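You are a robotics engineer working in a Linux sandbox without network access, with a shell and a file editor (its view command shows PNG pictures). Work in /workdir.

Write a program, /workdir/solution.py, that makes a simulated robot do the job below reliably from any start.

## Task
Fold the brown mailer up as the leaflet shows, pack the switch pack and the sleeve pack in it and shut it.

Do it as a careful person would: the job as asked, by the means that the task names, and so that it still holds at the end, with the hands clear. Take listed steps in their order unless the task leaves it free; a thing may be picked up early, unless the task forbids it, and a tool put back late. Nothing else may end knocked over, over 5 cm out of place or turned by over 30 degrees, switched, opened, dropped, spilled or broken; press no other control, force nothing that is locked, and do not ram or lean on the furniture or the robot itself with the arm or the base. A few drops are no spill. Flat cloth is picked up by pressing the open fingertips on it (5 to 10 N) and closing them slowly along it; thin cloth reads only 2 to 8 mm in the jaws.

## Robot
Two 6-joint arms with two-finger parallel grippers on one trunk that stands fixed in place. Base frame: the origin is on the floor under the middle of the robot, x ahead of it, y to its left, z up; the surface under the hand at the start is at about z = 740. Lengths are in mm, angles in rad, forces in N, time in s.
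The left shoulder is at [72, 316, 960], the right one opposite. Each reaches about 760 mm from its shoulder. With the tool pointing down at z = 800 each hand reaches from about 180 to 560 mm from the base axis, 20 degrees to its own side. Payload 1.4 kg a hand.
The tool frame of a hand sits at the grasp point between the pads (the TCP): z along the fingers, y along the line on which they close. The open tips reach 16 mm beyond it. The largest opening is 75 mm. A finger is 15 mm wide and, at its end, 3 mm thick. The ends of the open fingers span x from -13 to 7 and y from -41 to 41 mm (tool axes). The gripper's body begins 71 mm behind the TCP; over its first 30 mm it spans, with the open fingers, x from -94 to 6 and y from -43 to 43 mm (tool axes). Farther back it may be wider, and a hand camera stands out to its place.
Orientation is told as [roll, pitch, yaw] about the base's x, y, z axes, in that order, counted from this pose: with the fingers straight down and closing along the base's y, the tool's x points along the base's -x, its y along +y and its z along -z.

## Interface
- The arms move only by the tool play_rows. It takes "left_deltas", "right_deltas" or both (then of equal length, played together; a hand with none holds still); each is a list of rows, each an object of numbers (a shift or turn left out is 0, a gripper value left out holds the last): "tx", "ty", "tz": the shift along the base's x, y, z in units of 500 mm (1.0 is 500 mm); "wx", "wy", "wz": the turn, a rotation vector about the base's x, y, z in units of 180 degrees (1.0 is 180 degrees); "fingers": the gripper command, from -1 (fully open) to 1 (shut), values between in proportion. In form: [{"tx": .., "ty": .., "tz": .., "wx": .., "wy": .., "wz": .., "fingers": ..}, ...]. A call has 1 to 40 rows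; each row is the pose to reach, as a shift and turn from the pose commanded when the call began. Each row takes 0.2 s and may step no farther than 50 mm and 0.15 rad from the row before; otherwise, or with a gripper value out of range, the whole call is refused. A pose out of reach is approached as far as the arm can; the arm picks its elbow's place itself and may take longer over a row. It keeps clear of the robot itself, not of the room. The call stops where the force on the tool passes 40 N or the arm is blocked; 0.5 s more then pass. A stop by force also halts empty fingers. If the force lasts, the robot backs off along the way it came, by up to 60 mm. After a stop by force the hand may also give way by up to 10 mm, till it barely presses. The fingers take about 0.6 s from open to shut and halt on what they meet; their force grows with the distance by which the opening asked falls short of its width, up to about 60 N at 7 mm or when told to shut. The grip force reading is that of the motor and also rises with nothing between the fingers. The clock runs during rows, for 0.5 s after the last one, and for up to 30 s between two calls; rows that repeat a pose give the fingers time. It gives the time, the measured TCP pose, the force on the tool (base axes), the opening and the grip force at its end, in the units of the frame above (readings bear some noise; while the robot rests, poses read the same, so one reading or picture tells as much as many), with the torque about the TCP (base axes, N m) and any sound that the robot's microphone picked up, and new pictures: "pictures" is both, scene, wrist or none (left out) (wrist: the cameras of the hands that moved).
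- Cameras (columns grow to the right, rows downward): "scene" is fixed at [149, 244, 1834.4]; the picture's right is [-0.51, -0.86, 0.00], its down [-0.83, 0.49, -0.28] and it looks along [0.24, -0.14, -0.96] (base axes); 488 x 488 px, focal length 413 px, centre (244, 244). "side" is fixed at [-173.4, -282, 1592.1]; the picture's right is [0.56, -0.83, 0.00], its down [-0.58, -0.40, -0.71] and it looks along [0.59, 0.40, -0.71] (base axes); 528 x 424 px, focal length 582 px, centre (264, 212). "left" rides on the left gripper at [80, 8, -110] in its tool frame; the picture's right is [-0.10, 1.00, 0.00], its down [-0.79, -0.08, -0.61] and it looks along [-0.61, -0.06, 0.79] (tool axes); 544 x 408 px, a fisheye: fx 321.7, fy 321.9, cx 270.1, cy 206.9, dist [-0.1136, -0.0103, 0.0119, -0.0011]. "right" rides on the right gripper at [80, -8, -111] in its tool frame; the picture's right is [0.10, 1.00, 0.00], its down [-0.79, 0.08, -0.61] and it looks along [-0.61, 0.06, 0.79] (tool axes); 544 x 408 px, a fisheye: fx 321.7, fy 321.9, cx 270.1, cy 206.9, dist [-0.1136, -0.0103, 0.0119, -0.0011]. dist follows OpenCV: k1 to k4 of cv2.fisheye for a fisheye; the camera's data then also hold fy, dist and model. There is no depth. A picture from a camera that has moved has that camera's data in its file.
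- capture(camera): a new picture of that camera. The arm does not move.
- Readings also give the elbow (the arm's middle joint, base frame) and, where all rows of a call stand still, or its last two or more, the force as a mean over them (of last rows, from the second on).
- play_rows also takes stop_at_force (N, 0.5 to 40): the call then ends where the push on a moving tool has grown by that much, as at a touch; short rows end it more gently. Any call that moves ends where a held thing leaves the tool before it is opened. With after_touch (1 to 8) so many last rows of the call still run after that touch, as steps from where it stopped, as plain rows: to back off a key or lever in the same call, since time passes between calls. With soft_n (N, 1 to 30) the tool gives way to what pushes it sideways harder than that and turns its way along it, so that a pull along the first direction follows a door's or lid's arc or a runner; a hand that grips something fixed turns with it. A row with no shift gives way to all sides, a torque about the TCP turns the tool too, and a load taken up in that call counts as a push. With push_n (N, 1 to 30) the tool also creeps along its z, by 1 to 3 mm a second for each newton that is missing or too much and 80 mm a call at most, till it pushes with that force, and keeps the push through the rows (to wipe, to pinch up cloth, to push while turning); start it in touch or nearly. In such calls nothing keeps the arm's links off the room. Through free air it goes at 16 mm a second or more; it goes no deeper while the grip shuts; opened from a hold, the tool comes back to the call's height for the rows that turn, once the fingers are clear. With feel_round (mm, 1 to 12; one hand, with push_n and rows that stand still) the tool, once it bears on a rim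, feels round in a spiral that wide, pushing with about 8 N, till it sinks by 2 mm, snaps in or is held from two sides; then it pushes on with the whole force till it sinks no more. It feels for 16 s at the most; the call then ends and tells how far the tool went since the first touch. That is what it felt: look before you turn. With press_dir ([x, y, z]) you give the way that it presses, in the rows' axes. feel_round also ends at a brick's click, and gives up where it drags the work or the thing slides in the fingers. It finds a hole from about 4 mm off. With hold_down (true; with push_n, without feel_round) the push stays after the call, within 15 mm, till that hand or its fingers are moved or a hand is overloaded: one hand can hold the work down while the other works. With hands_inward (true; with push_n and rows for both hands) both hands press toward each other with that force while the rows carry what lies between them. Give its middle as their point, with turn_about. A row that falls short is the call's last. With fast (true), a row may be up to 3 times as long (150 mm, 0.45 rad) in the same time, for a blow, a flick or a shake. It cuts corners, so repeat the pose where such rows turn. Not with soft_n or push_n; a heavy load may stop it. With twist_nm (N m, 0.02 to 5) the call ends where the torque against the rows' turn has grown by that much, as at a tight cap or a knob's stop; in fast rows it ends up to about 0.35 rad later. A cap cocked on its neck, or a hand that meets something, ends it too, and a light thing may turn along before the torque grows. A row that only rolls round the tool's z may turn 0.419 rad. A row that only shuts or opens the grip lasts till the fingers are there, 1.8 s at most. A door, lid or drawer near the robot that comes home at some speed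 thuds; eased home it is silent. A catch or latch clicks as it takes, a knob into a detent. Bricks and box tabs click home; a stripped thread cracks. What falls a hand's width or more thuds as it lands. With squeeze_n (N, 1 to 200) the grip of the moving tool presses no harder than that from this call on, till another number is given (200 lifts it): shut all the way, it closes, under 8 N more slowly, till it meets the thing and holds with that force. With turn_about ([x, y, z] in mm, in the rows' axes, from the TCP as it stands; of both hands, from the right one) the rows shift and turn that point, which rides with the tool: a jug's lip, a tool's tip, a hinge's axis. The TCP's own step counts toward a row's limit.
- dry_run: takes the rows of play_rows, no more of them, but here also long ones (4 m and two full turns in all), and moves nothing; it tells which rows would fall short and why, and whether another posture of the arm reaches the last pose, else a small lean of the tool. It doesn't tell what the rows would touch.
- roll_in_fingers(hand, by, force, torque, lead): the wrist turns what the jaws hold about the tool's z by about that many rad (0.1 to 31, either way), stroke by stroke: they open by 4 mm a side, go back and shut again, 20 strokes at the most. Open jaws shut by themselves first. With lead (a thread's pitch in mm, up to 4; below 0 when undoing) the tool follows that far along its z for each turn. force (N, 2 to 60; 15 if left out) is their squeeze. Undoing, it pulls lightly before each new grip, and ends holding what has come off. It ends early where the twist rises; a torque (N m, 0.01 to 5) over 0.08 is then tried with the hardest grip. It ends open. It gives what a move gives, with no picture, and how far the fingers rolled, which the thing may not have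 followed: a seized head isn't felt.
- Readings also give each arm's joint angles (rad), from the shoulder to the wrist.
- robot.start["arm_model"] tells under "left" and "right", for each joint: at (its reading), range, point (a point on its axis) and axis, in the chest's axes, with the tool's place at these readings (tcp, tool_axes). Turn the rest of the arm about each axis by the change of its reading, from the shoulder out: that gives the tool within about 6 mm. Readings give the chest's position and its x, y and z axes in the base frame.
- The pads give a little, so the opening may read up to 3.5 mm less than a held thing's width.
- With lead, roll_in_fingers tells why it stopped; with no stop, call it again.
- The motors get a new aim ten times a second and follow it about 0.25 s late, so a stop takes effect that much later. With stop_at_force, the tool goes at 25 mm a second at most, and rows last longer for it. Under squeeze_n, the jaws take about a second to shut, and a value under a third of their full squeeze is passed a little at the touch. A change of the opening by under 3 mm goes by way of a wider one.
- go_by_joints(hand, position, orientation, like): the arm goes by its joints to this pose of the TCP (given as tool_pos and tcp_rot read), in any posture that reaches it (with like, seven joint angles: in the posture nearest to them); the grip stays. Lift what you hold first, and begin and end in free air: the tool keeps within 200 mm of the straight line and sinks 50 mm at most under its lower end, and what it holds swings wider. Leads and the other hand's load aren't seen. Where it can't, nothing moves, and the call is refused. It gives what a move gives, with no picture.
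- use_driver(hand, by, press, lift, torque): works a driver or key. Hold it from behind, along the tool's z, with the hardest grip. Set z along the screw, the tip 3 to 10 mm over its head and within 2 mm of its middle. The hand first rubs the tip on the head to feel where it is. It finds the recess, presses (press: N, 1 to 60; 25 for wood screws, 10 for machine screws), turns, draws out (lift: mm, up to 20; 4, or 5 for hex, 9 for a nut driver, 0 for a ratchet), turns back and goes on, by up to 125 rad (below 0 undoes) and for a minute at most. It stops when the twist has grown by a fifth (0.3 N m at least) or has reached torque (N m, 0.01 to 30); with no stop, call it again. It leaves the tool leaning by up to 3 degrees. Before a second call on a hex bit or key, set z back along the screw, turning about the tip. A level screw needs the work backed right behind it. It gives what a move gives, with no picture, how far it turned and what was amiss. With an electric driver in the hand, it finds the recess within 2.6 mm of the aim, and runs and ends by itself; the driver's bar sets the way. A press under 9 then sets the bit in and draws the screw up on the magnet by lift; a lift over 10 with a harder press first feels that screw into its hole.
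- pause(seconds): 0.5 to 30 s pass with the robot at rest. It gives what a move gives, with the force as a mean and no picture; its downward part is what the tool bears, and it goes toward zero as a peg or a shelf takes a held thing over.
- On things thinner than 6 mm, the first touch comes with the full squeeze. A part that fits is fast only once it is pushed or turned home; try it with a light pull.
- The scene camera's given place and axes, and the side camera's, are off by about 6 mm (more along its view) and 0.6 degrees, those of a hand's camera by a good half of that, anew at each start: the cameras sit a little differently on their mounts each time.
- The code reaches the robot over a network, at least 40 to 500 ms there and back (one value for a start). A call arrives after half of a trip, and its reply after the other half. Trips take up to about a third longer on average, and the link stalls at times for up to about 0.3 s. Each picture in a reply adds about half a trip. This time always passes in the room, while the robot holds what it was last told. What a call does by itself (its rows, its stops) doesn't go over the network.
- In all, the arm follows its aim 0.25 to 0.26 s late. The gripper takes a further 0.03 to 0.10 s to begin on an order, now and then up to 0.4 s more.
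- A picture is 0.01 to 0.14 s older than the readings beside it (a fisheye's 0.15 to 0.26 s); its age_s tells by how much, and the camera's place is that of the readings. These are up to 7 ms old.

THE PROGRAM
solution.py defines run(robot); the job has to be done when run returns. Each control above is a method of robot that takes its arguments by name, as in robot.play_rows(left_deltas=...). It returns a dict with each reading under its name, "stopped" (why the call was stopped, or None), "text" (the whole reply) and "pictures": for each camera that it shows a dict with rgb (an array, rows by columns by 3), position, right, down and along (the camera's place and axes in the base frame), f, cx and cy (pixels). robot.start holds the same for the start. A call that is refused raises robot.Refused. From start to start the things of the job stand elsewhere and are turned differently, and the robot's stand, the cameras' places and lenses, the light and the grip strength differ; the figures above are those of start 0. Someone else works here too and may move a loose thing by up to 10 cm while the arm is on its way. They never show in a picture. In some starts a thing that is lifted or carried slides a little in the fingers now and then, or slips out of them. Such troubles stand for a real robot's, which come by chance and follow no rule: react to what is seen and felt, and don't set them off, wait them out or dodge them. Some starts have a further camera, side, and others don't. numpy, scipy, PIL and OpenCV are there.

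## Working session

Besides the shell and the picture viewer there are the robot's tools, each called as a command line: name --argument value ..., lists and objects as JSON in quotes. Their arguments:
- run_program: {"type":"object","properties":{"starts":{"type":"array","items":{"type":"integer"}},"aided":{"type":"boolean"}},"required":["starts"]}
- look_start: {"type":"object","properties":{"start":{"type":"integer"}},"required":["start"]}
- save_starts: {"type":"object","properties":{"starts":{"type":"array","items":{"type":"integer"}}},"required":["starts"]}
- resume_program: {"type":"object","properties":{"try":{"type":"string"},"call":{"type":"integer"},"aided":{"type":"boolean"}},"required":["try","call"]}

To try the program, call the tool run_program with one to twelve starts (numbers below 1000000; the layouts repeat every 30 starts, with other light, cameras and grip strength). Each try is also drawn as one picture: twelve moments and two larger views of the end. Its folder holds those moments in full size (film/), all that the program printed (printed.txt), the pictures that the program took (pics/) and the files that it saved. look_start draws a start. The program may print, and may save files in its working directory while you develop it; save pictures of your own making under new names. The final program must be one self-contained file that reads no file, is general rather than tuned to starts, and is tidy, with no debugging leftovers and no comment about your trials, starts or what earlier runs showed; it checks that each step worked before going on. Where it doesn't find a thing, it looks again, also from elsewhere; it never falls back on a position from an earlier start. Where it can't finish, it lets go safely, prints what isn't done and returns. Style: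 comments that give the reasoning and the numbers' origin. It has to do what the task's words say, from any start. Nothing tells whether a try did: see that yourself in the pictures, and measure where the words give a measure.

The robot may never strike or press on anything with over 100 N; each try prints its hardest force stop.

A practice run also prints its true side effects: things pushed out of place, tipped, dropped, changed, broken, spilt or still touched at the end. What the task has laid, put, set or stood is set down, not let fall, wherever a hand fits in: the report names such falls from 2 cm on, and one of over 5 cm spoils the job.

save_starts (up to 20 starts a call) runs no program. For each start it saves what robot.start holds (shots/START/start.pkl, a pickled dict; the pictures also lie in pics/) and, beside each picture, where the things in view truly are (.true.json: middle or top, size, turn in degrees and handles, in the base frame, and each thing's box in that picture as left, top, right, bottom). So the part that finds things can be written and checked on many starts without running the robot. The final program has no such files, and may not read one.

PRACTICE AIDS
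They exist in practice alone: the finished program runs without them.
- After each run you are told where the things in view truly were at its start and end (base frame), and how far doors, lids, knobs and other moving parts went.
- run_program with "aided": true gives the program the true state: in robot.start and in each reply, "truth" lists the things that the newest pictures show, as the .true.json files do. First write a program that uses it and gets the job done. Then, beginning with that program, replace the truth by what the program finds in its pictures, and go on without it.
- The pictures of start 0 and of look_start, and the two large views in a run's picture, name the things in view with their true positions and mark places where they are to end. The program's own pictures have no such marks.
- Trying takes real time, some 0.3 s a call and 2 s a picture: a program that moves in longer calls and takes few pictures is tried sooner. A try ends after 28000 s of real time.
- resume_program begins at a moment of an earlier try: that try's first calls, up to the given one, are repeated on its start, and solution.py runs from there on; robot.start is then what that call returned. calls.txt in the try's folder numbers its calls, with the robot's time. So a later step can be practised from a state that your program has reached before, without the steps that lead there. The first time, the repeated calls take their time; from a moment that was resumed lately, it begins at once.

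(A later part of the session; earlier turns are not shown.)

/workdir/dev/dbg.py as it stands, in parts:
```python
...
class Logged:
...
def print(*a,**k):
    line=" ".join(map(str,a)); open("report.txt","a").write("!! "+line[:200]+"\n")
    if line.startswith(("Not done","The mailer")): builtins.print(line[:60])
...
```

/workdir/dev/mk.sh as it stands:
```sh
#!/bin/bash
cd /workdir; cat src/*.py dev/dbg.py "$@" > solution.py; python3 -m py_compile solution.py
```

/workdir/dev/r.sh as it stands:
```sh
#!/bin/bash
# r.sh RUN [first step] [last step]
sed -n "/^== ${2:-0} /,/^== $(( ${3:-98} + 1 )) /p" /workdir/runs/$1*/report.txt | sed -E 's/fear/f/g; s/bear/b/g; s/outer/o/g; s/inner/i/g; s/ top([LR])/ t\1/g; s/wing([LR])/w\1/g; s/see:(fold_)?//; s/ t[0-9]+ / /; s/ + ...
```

View /workdir/dev/a.png

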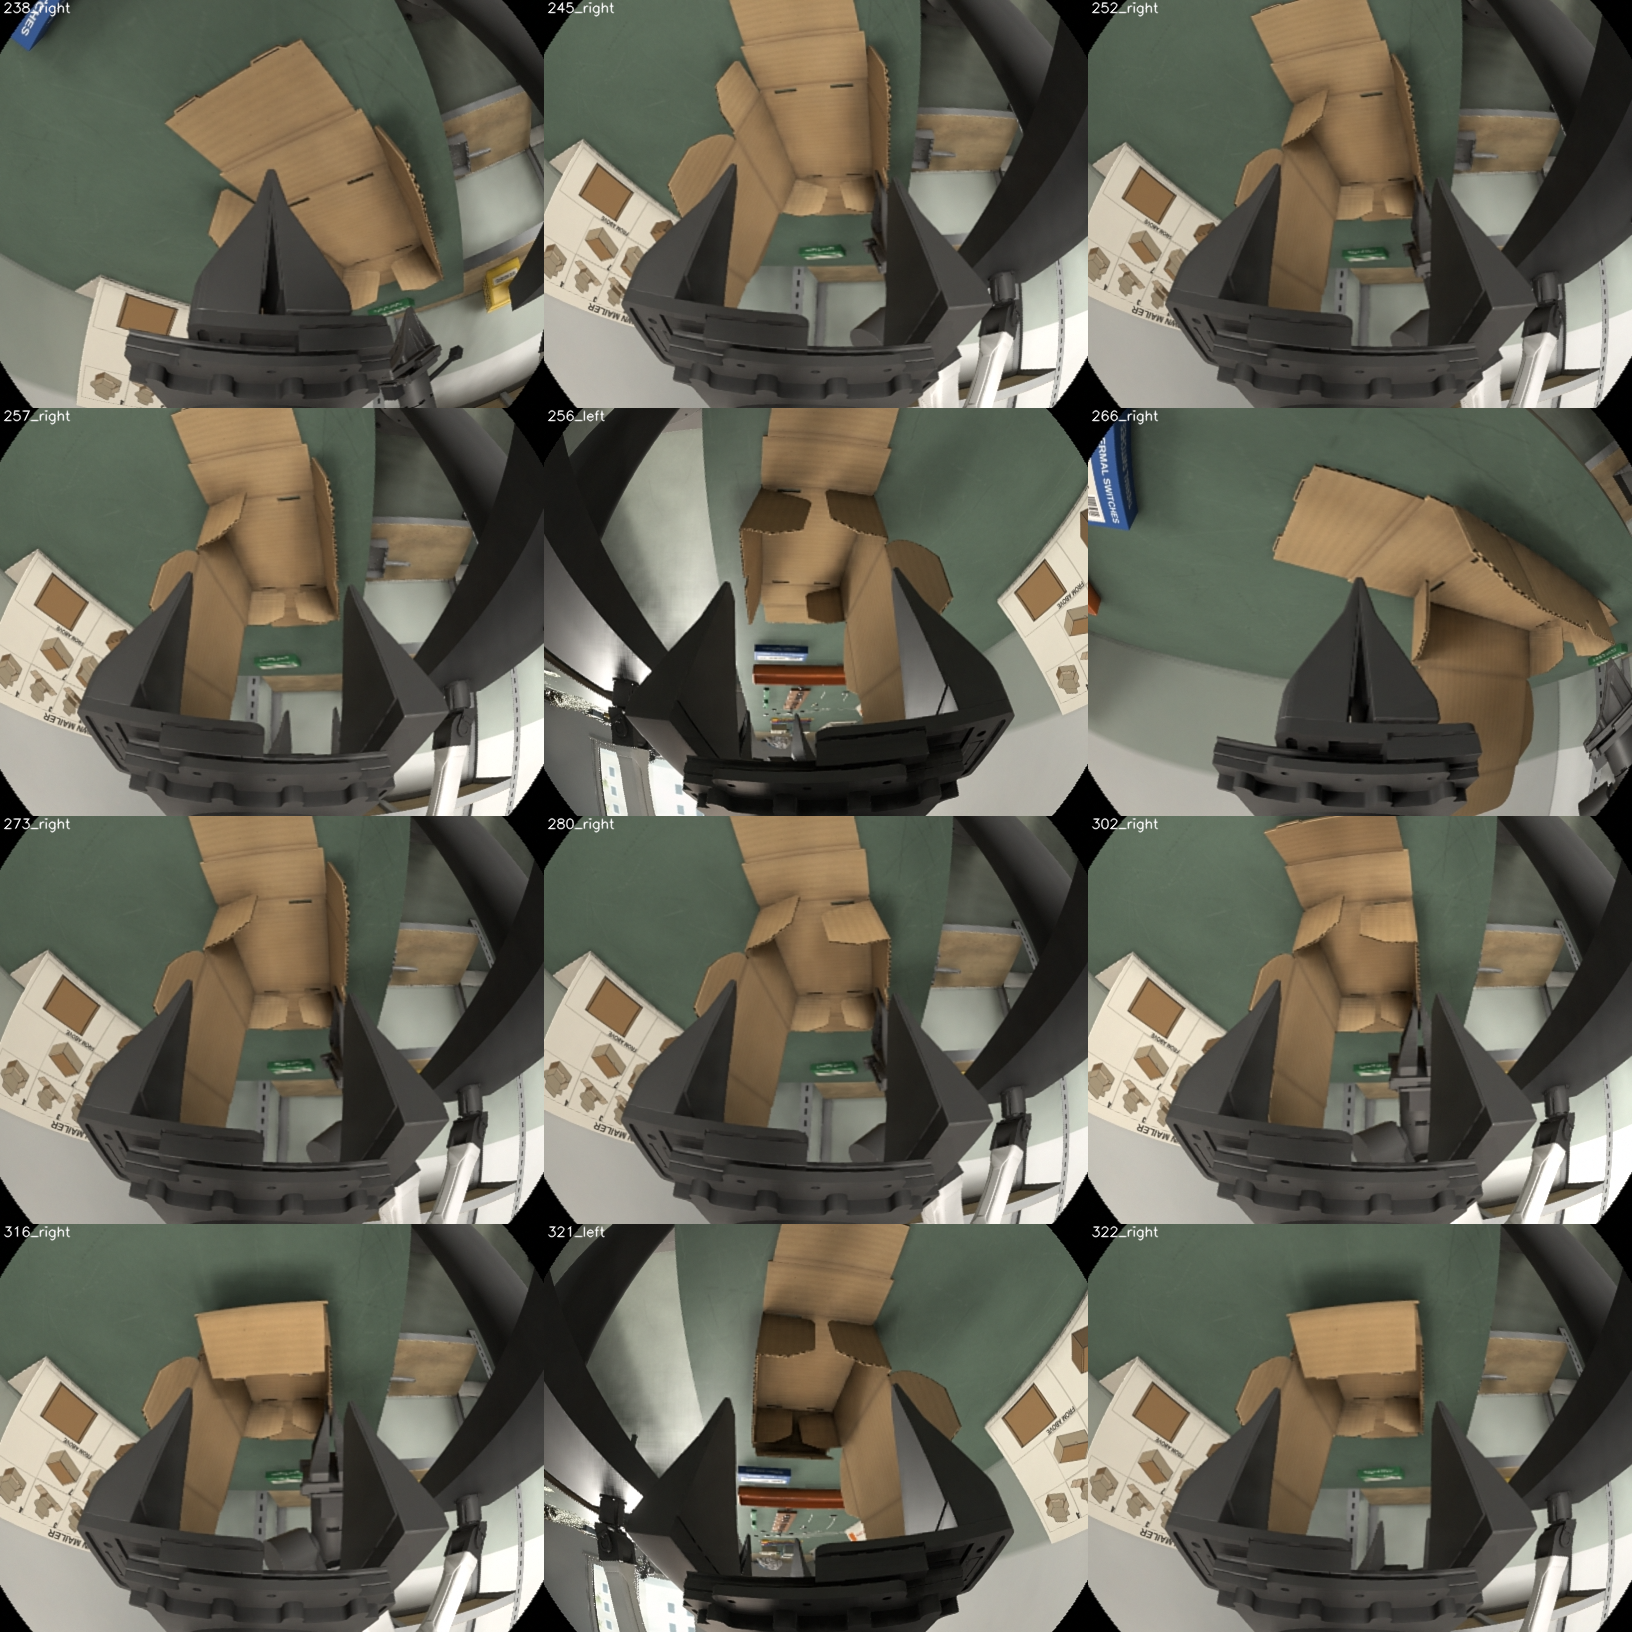

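```bash
cd /workdir; cat > dev/x1.py <<'E'
UPTO=13; SNAP={"latch","fold_side","right_back"}
E
bash dev/mk.sh dev/x1.py; cat src/d_rig.py
```

```text
# ---- Moving

class Trouble(Exception):
    """A step did not work."""


# Boxes round the upper arm, the forearm and the two wrist links: link, lower corner, upper corner.
ARM_BOXES = ((1, (-40, -45, -40), (40, 45, 305)), (2, (-40, -40, 20), (280, 40, 100)),
             (3, (-32, -33, -32), (105, 33, 94)), (4, (-32, -32, -32), (70, 32, 40)))


def lattice(low, high, step=1e9):
    """Points all through a box, its corners at least."""
    axes = [np.linspace(a, b, 2 + int((b - a) / step)) for a, b in zip(low, high)]
    return np.stack(np.meshgrid(*axes, indexing="ij"), -1).reshape(-1, 3)


def arm_solids(links):
    return [apply(links[k], lattice(low, high)) for k, low, high in ARM_BOXES]


def crust(solids):
    """Points on and between the corners of these solids."""
    solids, s = np.array(solids), np.array([0, 0.25, 0.5])[:, None]
    return (solids[:, :, None, None] * s + solids[:, None, :, None] * (1 - s)).reshape(-1, 3)


def mount_gap(links):
    """How far a hand and wrist stay from the beam that carries the arms (up to x = 160, from z = 830 to 900)."""
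    p = crust([*apply(links[-1], hand_solids(0)[10:]), *arm_solids(links)[2:]])
    return np.maximum(p[:, 0] - 160, abs(p[:, 2] - 865) - 35).min()


@functools.lru_cache(None)
def hand_planes(opening):
    planes = [np.unique(ConvexHull(solid).equations.round(4), axis=0) for solid in hand_solids(opening)]
    return np.array([np.resize(p, (10, 4)) for p in planes])


class Arm:
    """One arm: its last readings and the pose that it was last told."""
    load = None     # what it carries: that thing's pose in the tool frame and its half sizes
    task = None     # what it does in touch with something, if anything
    way_out = None  # how it lets go of that: an opening and a shift in the tool's axes
    bound = 525     # how far out to its side any part of it may go; this much it needs to work at all
    doubt = 0.5     # how far a new estimate of the commanded pose is to replace the old one

    def __init__(self, hand, world, start):
        self.hand, self.world = hand, world
        self.sign, self.tag = SIGN[hand], hand[0].upper()
        self.told = read_pose(start, hand)  # the commanded pose, as the robot counts it
        self.lag = np.zeros(6)              # which way each joint last moved, from -1 to 1
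        self.trim = np.zeros(6)             # added to the command to take out what the joints still fall short
        self.force = np.zeros(3)            # the push that is asked for
        self.read(start)
        self.goal = self.now()              # where the tool is truly meant to be

    def read(self, reply):
        self.q = read_joints(reply, self.hand)
        self.opening = reply[self.hand + "_opening"]
        self.felt = np.array(reply[self.hand + "_ft_force"], float)

    def strain(self):
        """How far the joints trail their command."""
        q = joints_for(self.hand, self.told)
        return np.zeros(6) if q is None else q - self.q

    def resync(self):
        """Rows are steps from a commanded pose that no reply tells, and a stop changes it. But a free arm
        trails it only by the friction of its joints, which shows where it is."""
        strain = DRAG * self.lag + SAG * weight_torques(self.hand, chain(self.hand, self.q)) / STIFF
        self.told = between(self.told, chain(self.hand, self.q + strain)[-1], self.doubt)
        self.doubt = max(0.25, self.doubt / (1 + self.doubt))

    def now(self):
        return self.world.tool(self.hand, self.q, self.strain())

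    def tip(self):
        return apply(self.now(), TIP)

    def miss(self):
        return self.tip() - apply(self.goal, TIP)

    def shortfall(self):
        return self.posture(self.goal) - self.posture(self.now())

    def posture(self, T):
        """The true joint angles for a pose at which the arm is or nearly is."""
        q = self.world.true_joints(self.hand, T)
        return self.q + rad(self.world.x[World.AT[self.hand]][:6]) if q is None else q

    def solids(self):
        return list(apply(self.now(), hand_solids(self.opening))) + arm_solids(chain(self.hand, self.q))

    def room(self, T):
        """How far (rad) the joints stay from their ends at this pose; below 0 out of reach."""
        q = self.world.true_joints(self.hand, T)
        if q is None:
            return -1.0
        q = q - rad(self.world.x[World.AT[self.hand]][:6])
        return min((q - LIMITS[:, 0]).min(), (LIMITS[:, 1] - q).min())

    def clearance(self, T, openings, points, table=TABLE):
        """How far the arm at T and its load stay from these points, the table and the robot's own mount."""
        q = self.world.true_joints(self.hand, T)
        if q is None:
            return -99.0
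        links = chain(self.hand, q)
        links = T @ inv(links[-1]) @ np.array(links)
        corners = np.array([*apply(T, hand_solids(max(openings))), *arm_solids(links)[:0:-1]])
        gaps = [corners[..., 2].min() - table, self.bound - (self.sign * corners[..., 1]).max(), mount_gap(links)]
        if gaps[-1] < 60:       # the robot's own check goes by the readings
            gaps.append(mount_gap(chain(self.hand, self.command(T, np.zeros(3)))))
        p = apply(inv(T), points)
        p = p[(abs(p - (7, 0, -92)) < (140, 100, 148)).all(1)]
        for planes in map(hand_planes, openings) if len(p) else ():
            gaps.append((planes[..., :3] @ p.T + planes[..., 3:]).max(1).min())
        high = points[points[:, 2] > TABLE + 50]
        boxes = [(links[k], lower, upper, high) for k, lower, upper in ARM_BOXES[1:] if len(high)]
        if self.load is not None:
            seat, half = self.load
            boxes.append((T @ seat, -half, half, points))
            gaps.append(apply(T @ seat, lattice(-half, half))[:, 2].min() - table)
        for frame, lower, upper, near in boxes:
            p = apply(inv(frame), near)
            gaps.append(np.maximum(lower - p, p - upper).max(1).min())
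        return min(gaps)

    def command(self, T, force, lag=0):
        """The joint angles to command so that the tool comes to T and pushes with this force."""
        q = self.world.true_joints(self.hand, T)
        links = chain(self.hand, q)
        J = jacobian(self.hand, links, apply(T, TIP))
        bend = J @ force / STIFF
        # The robot calls the arm blocked when it trails its command by some 12 cm: push less than that takes.
        bend /= max(1, np.linalg.norm(bend @ J) / 0.1)
        strain = bend + SAG * weight_torques(self.hand, links) / STIFF + DRAG * lag
        return self.world.reading_for(self.hand, q, strain) + strain

    def order(self, T, force):
        """The next row's pose, for the tool to come to T and push with this force."""
        q = self.world.true_joints(self.hand, T)
        if q is None:
            raise Trouble(f"the {self.hand} hand can't reach {T[:3, 3].round()}")
        self.lag = np.clip(self.lag + (q - self.posture(self.goal)) / rad(0.15), -1, 1)
        self.goal, self.force = T, np.array(force, float)
        # The robot won't take a command that lies in its own mount, so there the push is lighter.
        for share in (1, 0.8, 0.6, 0.4, 0.2, 0):
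            q = self.command(T, share * self.force, self.lag) + self.trim
            if not self.force.any() or mount_gap(chain(self.hand, q)) > 5:
                break
        inside = np.clip(q, LIMITS[:, 0] + 0.02, LIMITS[:, 1] - 0.02)
        if abs(inside - q).max() > 0.12:
            raise Trouble(f"the {self.hand} arm can't take the posture {q.round(2)} for {T[:3, 3].round()}")
        return chain(self.hand, inside)[-1]

    def line(self, *stops, speed=80.0):
        """Rows (pose, force, opening) that take the fingertip straight from stop to stop at this speed (mm/s)."""
        rows, A, before = [], self.goal @ pose(None, TIP), self.force
        for stop in stops:
            stop = stop if isinstance(stop, dict) else {"to": stop}
            B = stop["to"] @ pose(None, TIP) if "to" in stop else A
            force = np.array(stop.get("force", (0, 0, 0)), float)
            step = stop.get("speed", speed) * 0.2
            n = int(np.ceil(max(stop.get("rows", 1), np.linalg.norm(B[:3, 3] - A[:3, 3]) / step,
                                np.linalg.norm(rotvec(B[:3, :3] @ A[:3, :3].T)) / 0.11,
                                np.linalg.norm(force - before) / 4)))
            rows += [(between(A, B, k / n) @ pose(None, -TIP), before + (force - before) * k / n, stop.get("open"))
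                     for k in range(1, n + 1)]
            A, before = B, force
        return rows


class Rig:
    """The robot, seen through the calibration."""

    def __init__(self, robot):
        self.robot, self.world = robot, World()
        self.arms = {h: Arm(h, self.world, robot.start) for h in HANDS}
        self.left, self.right = self.arms.values()
        self.fixed = [c for c in ("scene", "side") if c in robot.start["pictures"]]
        self.given_mount = {h: inv(read_pose(robot.start, h)) @ View(h, robot.start["pictures"][h]).given
                            for h in HANDS}
        self.world.mount = dict(self.given_mount)
        self.heard, self.things = "", {}

    def play(self, plans, **options):
        """Play the rows of one arm or of both ({arm: rows}); the shorter plan waits at its end."""
        count = max(len(rows) for rows in plans.values())
        before = {arm: (arm.goal, arm.force, arm.lag) for arm in plans}
        try:
            steps = [{arm: (arm.order(T, force), opening) for arm, plan in plans.items()
                      for T, force, opening in [plan[min(k, len(plan) - 1)]]} for k in range(count)]
        except Trouble:
            for arm in plans:
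                arm.goal, arm.force, arm.lag = before[arm]
            raise
        held = {arm: (arm.told, None) for arm in self.arms.values() if arm not in plans}
        for _ in range(4):
            steps, why = self._play_steps(steps, options)
            if not why:
                return
            # A fingertip that skips on the table trips the force limit for an instant; that drops the
            # commands of both hands. With no load left, the rest of the move is taken up again.
            # So it is when a flap that was only pushed along gets away from the fingers.
            harmless = "limit" in why or "left the tool" in why and all(arm.load is None for arm in plans)
            if not harmless or max(np.linalg.norm(arm.felt) for arm in self.arms.values()) > 25:
                break
            steps = [{**{arm: (arm.told, None) for arm in plans}, **held}] + [{**held, **step} for step in steps]
        for arm in self.arms.values():
            arm.goal, arm.force, arm.lag, arm.trim = arm.now(), np.zeros(3), np.zeros(6), np.zeros(6)
        raise Trouble(why)

    def _play_steps(self, steps, options):
        """Send the commands in calls of 40 rows; gives those that are left after a stop, and its reason."""
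        fine, last = [], {arm: arm.told for arm in steps[0]}
        for step in steps:
            parts = int(np.ceil(max(max(np.linalg.norm(T[:3, 3] - last[a][:3, 3]) / 49, 0.5,
                                        np.linalg.norm(rotvec(T[:3, :3] @ last[a][:3, :3].T)) / 0.147)
                                    for a, (T, _) in step.items())))
            fine += [{a: (between(last[a], T, j / parts), opening) for a, (T, opening) in step.items()}
                     for j in range(1, parts + 1)]
            last = {a: T for a, (T, _) in step.items()}
        for k in range(0, len(fine), 40):
            why = self._send(fine[k:k + 40], options)
            if why:
                row = re.search(r"row (\d+)", why)
                return fine[k + (max(int(row[1]) - 2, 0) if row else 0):], why
        return [], None

    def _send(self, steps, options):
        call = {}
        for arm in steps[0]:
            rows = call[arm.hand + "_deltas"] = []
            for T, opening in (step[arm] for step in steps):
                change = np.r_[(T[:3, 3] - arm.told[:3, 3]) / 500, rotvec(T[:3, :3] @ arm.told[:3, :3].T) / np.pi]
                rows.append(dict(zip(("tx", "ty", "tz", "wx", "wy", "wz"), map(float, change))))
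                if opening is not None:
                    rows[-1]["fingers"] = float(1 - opening / 37.5)
        reply = self.robot.play_rows(**call, **options)
        self.heard += reply["text"]
        why = reply["stopped"] or next((line for line in reply["text"].split("\n") if "out of reach" in line), None)
        for arm in self.arms.values():
            arm.read(reply)
            if reply["stopped"] or why and arm in steps[-1]:
                arm.told, arm.doubt = read_pose(reply, arm.hand), 0.9
            elif arm in steps[-1]:
                arm.told = steps[-1][arm][0]
        return why

    def move(self, arm, *stops, speed=80.0, **options):
        self.play({arm: arm.line(*stops, speed=speed)}, **options)

    def other(self, arm):
        return self.right if arm is self.left else self.left

    def card(self, **angles):
        """Points all over the mailer, folded as it is but for these creases."""
        return np.concatenate([apply(F, SKIN[name]) for name, F in self.world.panels(**angles).items()])

    def obstacles(self, arm):
        """Points on all that this arm must keep off: the mailer, the other things and the other arm."""
        other = np.unique((crust(self.other(arm).solids()) / 8).round(), axis=0) * 8
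        return np.concatenate([self.card(), other, *self.things.values()])

    def route(self, arm, T, opening=None):
        """Rows to T that keep clear of everything: two trees of postures grow from the ends till they meet."""
        if arm.room(T) < -0.05:
            raise Trouble(f"the {arm.hand} hand can't reach {T[:3, 3].round()}")
        points, ends = self.obstacles(arm), [arm.posture(E) for E in (arm.goal, T)]
        widths = {round(arm.opening), round(arm.opening if opening is None else opening)}
        base = T @ inv(chain(arm.hand, ends[1])[-1])
        tight = [(apply(E, TIP), arm.clearance(E, widths, points)) for E in (arm.goal, T)]
        lever = np.array([400, 350, 350, 250, 200, 130])    # about the mm that the hand goes for each rad

        def far(a, b):
            return np.linalg.norm((a - b) * lever, axis=-1)

        def check(q):
            """The pose, its room, and what that lacks of 20 mm (the arm cuts corners), or less near a tight end."""
            P = base @ chain(arm.hand, q)[-1]
            free = arm.clearance(P, widths, points)
            return P, free, min(20, *(g + 0.12 * np.linalg.norm(apply(P, TIP) - p) for p, g in tight)) - free

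        def reach(a, b, slack):
            """The postures on the straight way from a towards b, as far as it is free."""
            way, free = [a], 0
            while far(way[-1], b) > 0.01:
                q = way[-1] + (b - way[-1]) * min(1, np.clip(free - 10, 12, 45) / far(way[-1], b))
                _, free, lack = check(q)
                if lack > slack:
                    break
                way.append(q)
            return way

        def grow(tree, target, slack):
            nearest = int(far(np.array([path[-1] for path in tree]), target).argmin())
            way = reach(tree[nearest][-1], target, slack)
            tree += [tree[nearest] + [q] for q in way[1:]]
            return tree[-1 if len(way) > 1 else nearest]
        trees, dice = [[[q]] for q in ends], np.random.default_rng(0)
        shifts = np.array([(0, 0, 0), (0, 0, 60), (0, 70, 20), (-60, 0, 30), (-30, 60, 120)]) * (1, SIGN[arm.hand], 1)
        first = [self.world.true_joints(arm.hand, pose(None, d) @ E) for d in shifts for E in (arm.goal, T)]
        for k in range(1200):
            slack = min(2 + k / 40, 11)
            target = first[k] if k < len(first) else None
            if target is None:
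                target = (ends[k % 2] + (ends[1 - k % 2] - ends[k % 2]) * dice.random()
                          + dice.normal(0, (0.4, 0.5, 0.5, 0.4, 0.3, 0.3)))
            if k > 1:
                target = np.clip(target, LIMITS[:, 0] + 0.12, LIMITS[:, 1] - 0.12)
            one = grow(trees[k % 2], target, slack)
            other = grow(trees[1 - k % 2], one[-1], slack)
            if far(one[-1], other[-1]) <= 0.01:
                break
        else:
            raise Trouble(f"the {arm.hand} hand finds no clear way to {T[:3, 3].round()}")
        way = (one + other[-2::-1])[::-1 if k % 2 else 1]
        for _ in range(8 * (len(way) - 2)):     # short cuts
            i, j = sorted(dice.integers(0, len(way) - 1, 2))
            a, b = (way[n] + (way[n + 1] - way[n]) * dice.choice(ways) for n, ways in ((i, (0, 0.5)), (j, (0.5, 1))))
            if i < j and far(reach(a, b, slack / 2)[-1], b) <= 0.01:
                way = way[:i + 1] + [a, b] + way[j + 1:]
                way = way[:1] + [q for p, q in zip(way, way[1:]) if far(p, q) > 0.01]
        # 170 mm/s in the open, and half of that where there is little room.
        rows, step = [], 17
        for a, b in zip(way, way[1:]):
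            while far(a, b) > 0.01:
                a = a + (b - a) * min(1, step / far(a, b))
                P, free, _ = check(a)
                rows.append((P, np.zeros(3), opening))
                step = 34 if free > 35 else 17
        return rows or [(T, np.zeros(3), opening)]

    def travel(self, arm, T, opening=None):
        rows = self.route(arm, T, opening)
        if len(rows) < 3 and opening is not None and abs(opening - arm.opening) > 3:
            rows += rows[-1:] * 2
        elif np.allclose(T, arm.goal, atol=0.1):
            return
        arm.trim = np.zeros(6)
        self.play({arm: rows})
        if len(rows) > 5 and arm.load is None:
            arm.resync()

    def settle(self, *arms, within=1.0):
        """Nudge free arms on till their fingertips are where they should be."""
        for _ in range(3):
            off = [arm for arm in arms if np.linalg.norm(arm.miss()) > within]
            if not off:
                break
            for arm in off:
                short = arm.shortfall()
                lag = np.clip(arm.lag + short / rad(0.15), -1, 1)
                arm.trim = np.clip(arm.trim + short * (0.8 - 0.2 * abs(lag - arm.lag)), -0.02, 0.02)
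                arm.lag = lag
            self.play({arm: [(arm.goal, arm.force, None)] for arm in off})

    def wait(self, seconds):
        while seconds > 0:
            self.robot.pause(seconds=min(seconds, 30))
            seconds -= 30

    def view(self, name):
        """A new picture, with the arms masked out."""
        view = View(name, self.robot.capture(camera=name)["pictures"][name])
        if name in HANDS:
            arm = self.arms[name]
            q = joints_for(name, view.given @ inv(self.given_mount[name]))
            arm.q = arm.q if q is None else q
            view.joints, view.strain = arm.q, arm.strain()
        view.T = self.world.camera(view)
        for arm in self.arms.values():
            if arm.hand == name:
                view.hide(self.world.mount[name], hand_solids(arm.opening)[:11], 5)
            else:
                view.hide(view.T, arm.solids(), 6 if name in HANDS else 3)
        return view


def aim(yaw=0.0, lean=0.0, spin=0.0):
    """The tool's axes: spun about the fingers, which then lean so that they point towards `yaw`."""
    return turn(Z, yaw) @ turn(Y, -lean) @ turn(Z, spin) @ DOWN


def hand_at(point, R, at=TIP):
    """The tool pose with these axes that has its point `at` on `point`."""
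    return pose(R, np.array(point, float) - R @ at)


def low_corner(R, opening):
    """The point of the fingertips that meets a level surface first."""
    corners = np.array([(x, y * (opening / 2 + 2), 16) for x in (-5, 6) for y in (1, -1)])
    height = corners @ R[2]
    return corners[height < height.min() + 0.3].mean(0)
```

run_program --starts '[166]' --aided true

```text
start 166: the program ran to its end; ended at 698 s after 313 calls; force stops 0; side effects: none; picture: runs/105_start166/film.png
truly, at the start (base frame, mm): brown mailer middle [485.0, 55.0, 742.0], turned 30.0 degrees; switch pack middle [375.0, -273.0, 749.0], turned -75.0 degrees; brown mailer inside top [483.0, 58.0, 743.0], turned 30.0 degrees; sleeve pack middle [466.0, 409.0, 748.0], turned -170.0 degrees; brown mailer left inner wall middle [319.0, -40.0, 742.0], turned to -0.0 degrees (shut 90.0, open 0.0); brown mailer left wall top middle [348.0, -24.0, 742.0], turned to -0.0 degrees (shut 90.0, open 0.0); brown mailer left outer wall middle [377.0, -7.0, 742.0], turned to -0.0 degrees (shut 90.0, open 0.0); brown mailer left front ear middle [428.0, -77.0, 742.0], turned to -0.0 degrees (shut 90.0, open 0.0); brown mailer left back ear middle [342.0, 72.0, 742.0], turned to -0.0 degrees (shut 90.0, open 0.0); brown mailer front wall middle [528.0, -21.0, 742.0], turned to -0.0 degrees (shut 90.0, open 0.0); brown mailer left lid wing middle [308.0, 153.0, 742.0], turned to -0.0 degrees (shut 90.0, open 0.0); brown mailer back wall middle [441.0, 130.0, 742.0], turned to -0.0 degrees (shut 90.0, open 0.0); brown mailer tuck flap middle [358.0, 275.0, 741.0], turned to 0.0 degrees (shut 90.0, open 0.0); brown mailer lid middle [399.0, 204.0, 742.0], turned to 0.0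 degrees (shut 90.0, open 0.0); brown mailer right front ear middle [627.0, 38.0, 742.0], turned to -0.0 degrees (shut 90.0, open 0.0); brown mailer right outer wall middle [592.0, 116.0, 742.0], turned to -0.0 degrees (shut 90.0, open 0.0)
truly, at the end (base frame, mm): brown mailer middle [428.0, -3.0, 741.0], turned -89.0 degrees; switch pack middle [415.0, -389.0, 749.0], turned -20.0 degrees; brown mailer inside top [432.0, -3.0, 743.0], turned -89.0 degrees; sleeve pack middle [466.0, 409.0, 748.0], turned -170.0 degrees; scrap tray middle [505.0, -540.0, 754.0], turned -90.0 degrees; brown mailer left inner wall middle [424.0, 188.0, 742.0], turned to 0.1 degrees (shut 90.0, open 0.0); rusty switch middle [410.0, -650.0, 744.0], turned -85.0 degrees; brown mailer left wall top middle [425.0, 155.0, 742.0], turned to -0.1 degrees (shut 90.0, open 0.0); brown mailer left outer wall middle [426.0, 121.0, 742.0], turned to 0.5 degrees (shut 90.0, open 0.0); brown mailer left lid wing middle [495.0, 102.0, 858.0], turned to -20.0 degrees (shut 90.0, open 0.0); brown mailer left front ear middle [395.0, 85.0, 771.0], turned to 93.4 degrees (shut 90.0, open 0.0); brown mailer right wall top middle [430.0, -93.0, 802.0], turned to 93.6 degrees (shut 90.0, open 0.0); brown mailer right lid wing middle [492.0, -106.0, 858.0], turned to 0.8 degrees (shut 90.0, open 0.0); brown mailer right outer wall middle [430.0, -96.0, 772.0], turned to 89.5 degrees (shut 90.0, open 0.0); brown mailer right inner wall middle [430.0, -89.0, 772.0], turned to 85.8 degrees (shut 90.0, open 0.0); brown mailer left back ear middle [459.0, 90.0, 772.0], turned to 84.3 degrees (shut 90.0, open 0.0)
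truly, parts that move: brown mailer left inner wall turns from 90 (shut) to 0 (open) degrees: -0 at the start, -0 to 1 on the way, 0.1 at the end; brown mailer left wall top turns from 90 (shut) to 0 (open) degrees: -0 at the start, -0.8 to 1 on the way, -0.1 at the end; brown mailer left outer wall turns from 90 (shut) to 0 (open) degrees: -0 at the start, -0.1 to 2.8 on the way, 0.5 at the end; brown mailer left front ear turns from 90 (shut) to 0 (open) degrees: -0 at the start, -24.7 to 156.5 on the way, 93.4 at the end; brown mailer left back ear turns from 90 (shut) to 0 (open) degrees: -0 at the start, -24.7 to 142 on the way, 84.3 at the end; brown mailer front wall turns from 90 (shut) to 0 (open) degrees: -0 at the start, -0.1 to 147.8 on the way, 90 at the end; brown mailer left lid wing turns from 90 (shut) to 0 (open) degrees: -0 at the start, -38.9 to 0.2 on the way, -20 at the end; brown mailer back wall turns from 90 (shut) to 0 (open) degrees: -0 at the start, -0.1 to 147.5 on the way, 87.5 at the end
Not done: fold the left side wall; pack the switch pack; pac
```

```bash
cd /workdir; bash dev/r.sh 105_start166 12 12; cat > dev/x2.py <<'E'
def run(robot):
    robot=Logged(robot); r=robot.start
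    builtins.print({k:r[k] for k in r if k.startswith(("left_","right_")) and "elbow" not in k})
    for c in ("scene","left","right","side"):
        try: robot.capture(camera=c)
        except Exception as e: pass
    builtins.print({k:(round(v,1) if k!="M" else v) for k,v in robot.truth.items()})
E
bash dev/mk.sh dev/x2.py
```

```text
== 12 fold the right side wall
269 side 0.87 423,-2,1 e(-4,3,1) fL=94/85 fR=94/87 front=89
271 pry 0.93 423,-3,1 e(-4,2,1) fL=94/85 fR=94/87
274 pry 0.95 424,-1,1 e(-3,3,0) fL=94/85 fR=94/87 tR=24
278 right_back R (33,-92,43) m(-2,0,0) op29.5 424,-1,1 e(-3,3,0) 
282 right_back R (23,-91,37) m(-1,0,1) op1.9 424,-1,1 e(-3,3,0) back=90
285 right_back 0.85 424,-0,1 e(-3,4,0) fL=94/85 fR=94/87
289 fold_side R (3,-76,42) m(10,10,12) op48.4 424,-0,1 e(-4,4,0) iR=27 oR=88 tR=98
292 latch R (-4,-91,15) m(3,-2,2) op8.7 424,-0,1 e(-4,3,0) back=88 fR=90 iR=111 tR=69
295 latch R (-3,-91,14) m(4,-2,1) op9.3 424,-0,1 e(-4,3,0) iR=104 tR=77
298 latch R (-4,-91,14) m(3,-2,1) op8.2 424,-0,1 e(-4,3,0) 
!!    # 299 heard: click, click
301 latch R (-8,-90,9) m(-1,1,-2) op11.7 424,-0,1 e(-4,3,0) iR=98 tR=81
305 side 0.92 424,1,2 e(-4,4,1) fL=93/85 iR=98/94 tR=81/86
ck 310 t685
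!! Not done: fold the left side wall; pack the switch pack; pack the sleeve pack; fold the tuck flap; fold the left wing; fold the right wing; crease the lid; shut the lid
```

resume_program --try "104_start166" --call 281 --aided true

```text
start 166: the program ran to its end; ended at 677 s after 4 calls; force stops 0; side effects: sm box front is still touched; sm box right side is still touched; sm box right inner is still touched; picture: runs/106_start166/film.png
truly, at the start (base frame, mm): brown mailer middle [485.0, 55.0, 742.0], turned 30.0 degrees; switch pack middle [375.0, -273.0, 749.0], turned -75.0 degrees; brown mailer inside top [483.0, 58.0, 743.0], turned 30.0 degrees; sleeve pack middle [466.0, 409.0, 748.0], turned -170.0 degrees; brown mailer left inner wall middle [319.0, -40.0, 742.0], turned to -0.0 degrees (shut 90.0, open 0.0); brown mailer left wall top middle [348.0, -24.0, 742.0], turned to -0.0 degrees (shut 90.0, open 0.0); brown mailer left outer wall middle [377.0, -7.0, 742.0], turned to -0.0 degrees (shut 90.0, open 0.0); brown mailer left front ear middle [428.0, -77.0, 742.0], turned to -0.0 degrees (shut 90.0, open 0.0); brown mailer left back ear middle [342.0, 72.0, 742.0], turned to -0.0 degrees (shut 90.0, open 0.0); brown mailer front wall middle [528.0, -21.0, 742.0], turned to -0.0 degrees (shut 90.0, open 0.0); brown mailer left lid wing middle [308.0, 153.0, 742.0], turned to -0.0 degrees (shut 90.0, open 0.0); brown mailer back wall middle [441.0, 130.0, 742.0], turned to -0.0 degrees (shut 90.0, open 0.0); brown mailer tuck flap middle [358.0, 275.0, 741.0], turned to 0.0 degrees (shut 90.0, open 0.0); brown mailer lid middle [399.0, 204.0, 742.0], turned to 0.0 degrees (shut 90.0, open 0.0); brown mailer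 right front ear middle [627.0, 38.0, 742.0], turned to -0.0 degrees (shut 90.0, open 0.0); brown mailer right outer wall middle [592.0, 116.0, 742.0], turned to -0.0 degrees (shut 90.0, open 0.0)
truly, at the end (base frame, mm): brown mailer middle [424.0, -6.0, 741.0], turned -90.0 degrees; switch pack middle [389.0, -375.0, 749.0], turned -1.0 degrees; sleeve pack middle [466.0, 409.0, 748.0], turned -170.0 degrees; brown mailer right inner wall middle [424.0, -93.0, 776.0], turned to 124.5 degrees (shut 90.0, open 0.0); brown mailer right outer wall middle [424.0, -99.0, 772.0], turned to 90.5 degrees (shut 90.0, open 0.0); brown mailer right wall top middle [424.0, -96.0, 805.0], turned to 53.9 degrees (shut 90.0, open 0.0); brown mailer right front ear middle [392.0, -96.0, 771.0], turned to 90.0 degrees (shut 90.0, open 0.0); brown mailer right back ear middle [462.0, -96.0, 776.0], turned to 90.0 degrees (shut 90.0, open 0.0); brown mailer left front ear middle [392.0, 82.0, 771.0], turned to 94.0 degrees (shut 90.0, open 0.0); brown mailer front wall middle [367.0, -6.0, 772.0], turned to 89.9 degrees (shut 90.0, open 0.0); brown mailer left outer wall middle [424.0, 118.0, 742.0], turned to 0.1 degrees (shut 90.0, open 0.0); brown mailer left back ear middle [462.0, 87.0, 775.0], turned to 83.5 degrees (shut 90.0, open 0.0); brown mailer back wall middle [487.0, -6.0, 771.0], turned to 77.1 degrees (shut 90.0, open 0.0); brown mailer right lid wing middle [507.0, -111.0, 855.0], turned to -0.7 degrees (shut 90.0, open 0.0); brown mailer left wall top middle [424.0, 152.0, 742.0], turned to -0.1 degrees (shut 90.0, open 0.0); brown mailer lid middle [506.0, -6.0, 855.0], turned to -0.1 degrees (shut 90.0, open 0.0)
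truly, parts that move: brown mailer left inner wall turns from 90 (shut) to 0 (open) degrees: -0 at the start, -0 to 1 on the way, 0.1 at the end; brown mailer left wall top turns from 90 (shut) to 0 (open) degrees: -0 at the start, -0.8 to -0 on the way, -0.1 at the end; brown mailer left outer wall turns from 90 (shut) to 0 (open) degrees: -0 at the start, -0.2 to 2.1 on the way, 0.1 at the end; brown mailer left front ear turns from 90 (shut) to 0 (open) degrees: -0 at the start, -24.7 to 157.7 on the way, 94 at the end; brown mailer left back ear turns from 90 (shut) to 0 (open) degrees: -0 at the start, -23.7 to 140.8 on the way, 83.5 at the end; brown mailer front wall turns from 90 (shut) to 0 (open) degrees: -0 at the start, -0.1 to 147.9 on the way, 89.9 at the end; brown mailer left lid wing turns from 90 (shut) to 0 (open) degrees: -0 at the start, -42.8 to 0.2 on the way, -19 at the end; brown mailer back wall turns from 90 (shut) to 0 (open) degrees: -0 at the start, -0.1 to 146.5 on the way, 77.1 at the end
{'left_tool_pos': [361.4, 32.6, 788.2], 'left_tcp_rot': [0.063, -0.768, -1.595], 'left_ft_force': [-0.4, 0.5, 11.1], 'left_ft_torque': [0.34, 0.0, -0.06], 'left_opening': 2.2, 'left_finger_force': 59.4, 'left_joint angles': [0.56, 0.489, 0.0, 2.178, -0.042, 0.972, -0.846], 'right_tool_pos': [419.9, -96.3, 779.6], 'right_tcp_rot': [0.051, -0.553, -0.047], 'right_ft_force': [1.3, 0.3, 12.4], 'right_ft_torque': [-0.16, 0.17, -0.07], 'right_opening': 9.0, 'right_finger_force': 55.8, 'right_joint angles': [0.569, 0.531, 0.0, 2.065, 0.051, 1.836, 0.534]}
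{'M': (424.0, -6.0, 741.0, -90.0, 0), 'innerR': 124.5, 'outerR': 90.5, 'topR': 53.8, 'fearR': 90.0, 'bearR': 90.0, 'fearL': 94.0, 'front': 89.9, 'outerL': 0.1, 'bearL': 83.5, 'back': 77.0, 'wingR': -0.7, 'topL': -0.1, 'lid': -0.1}
```

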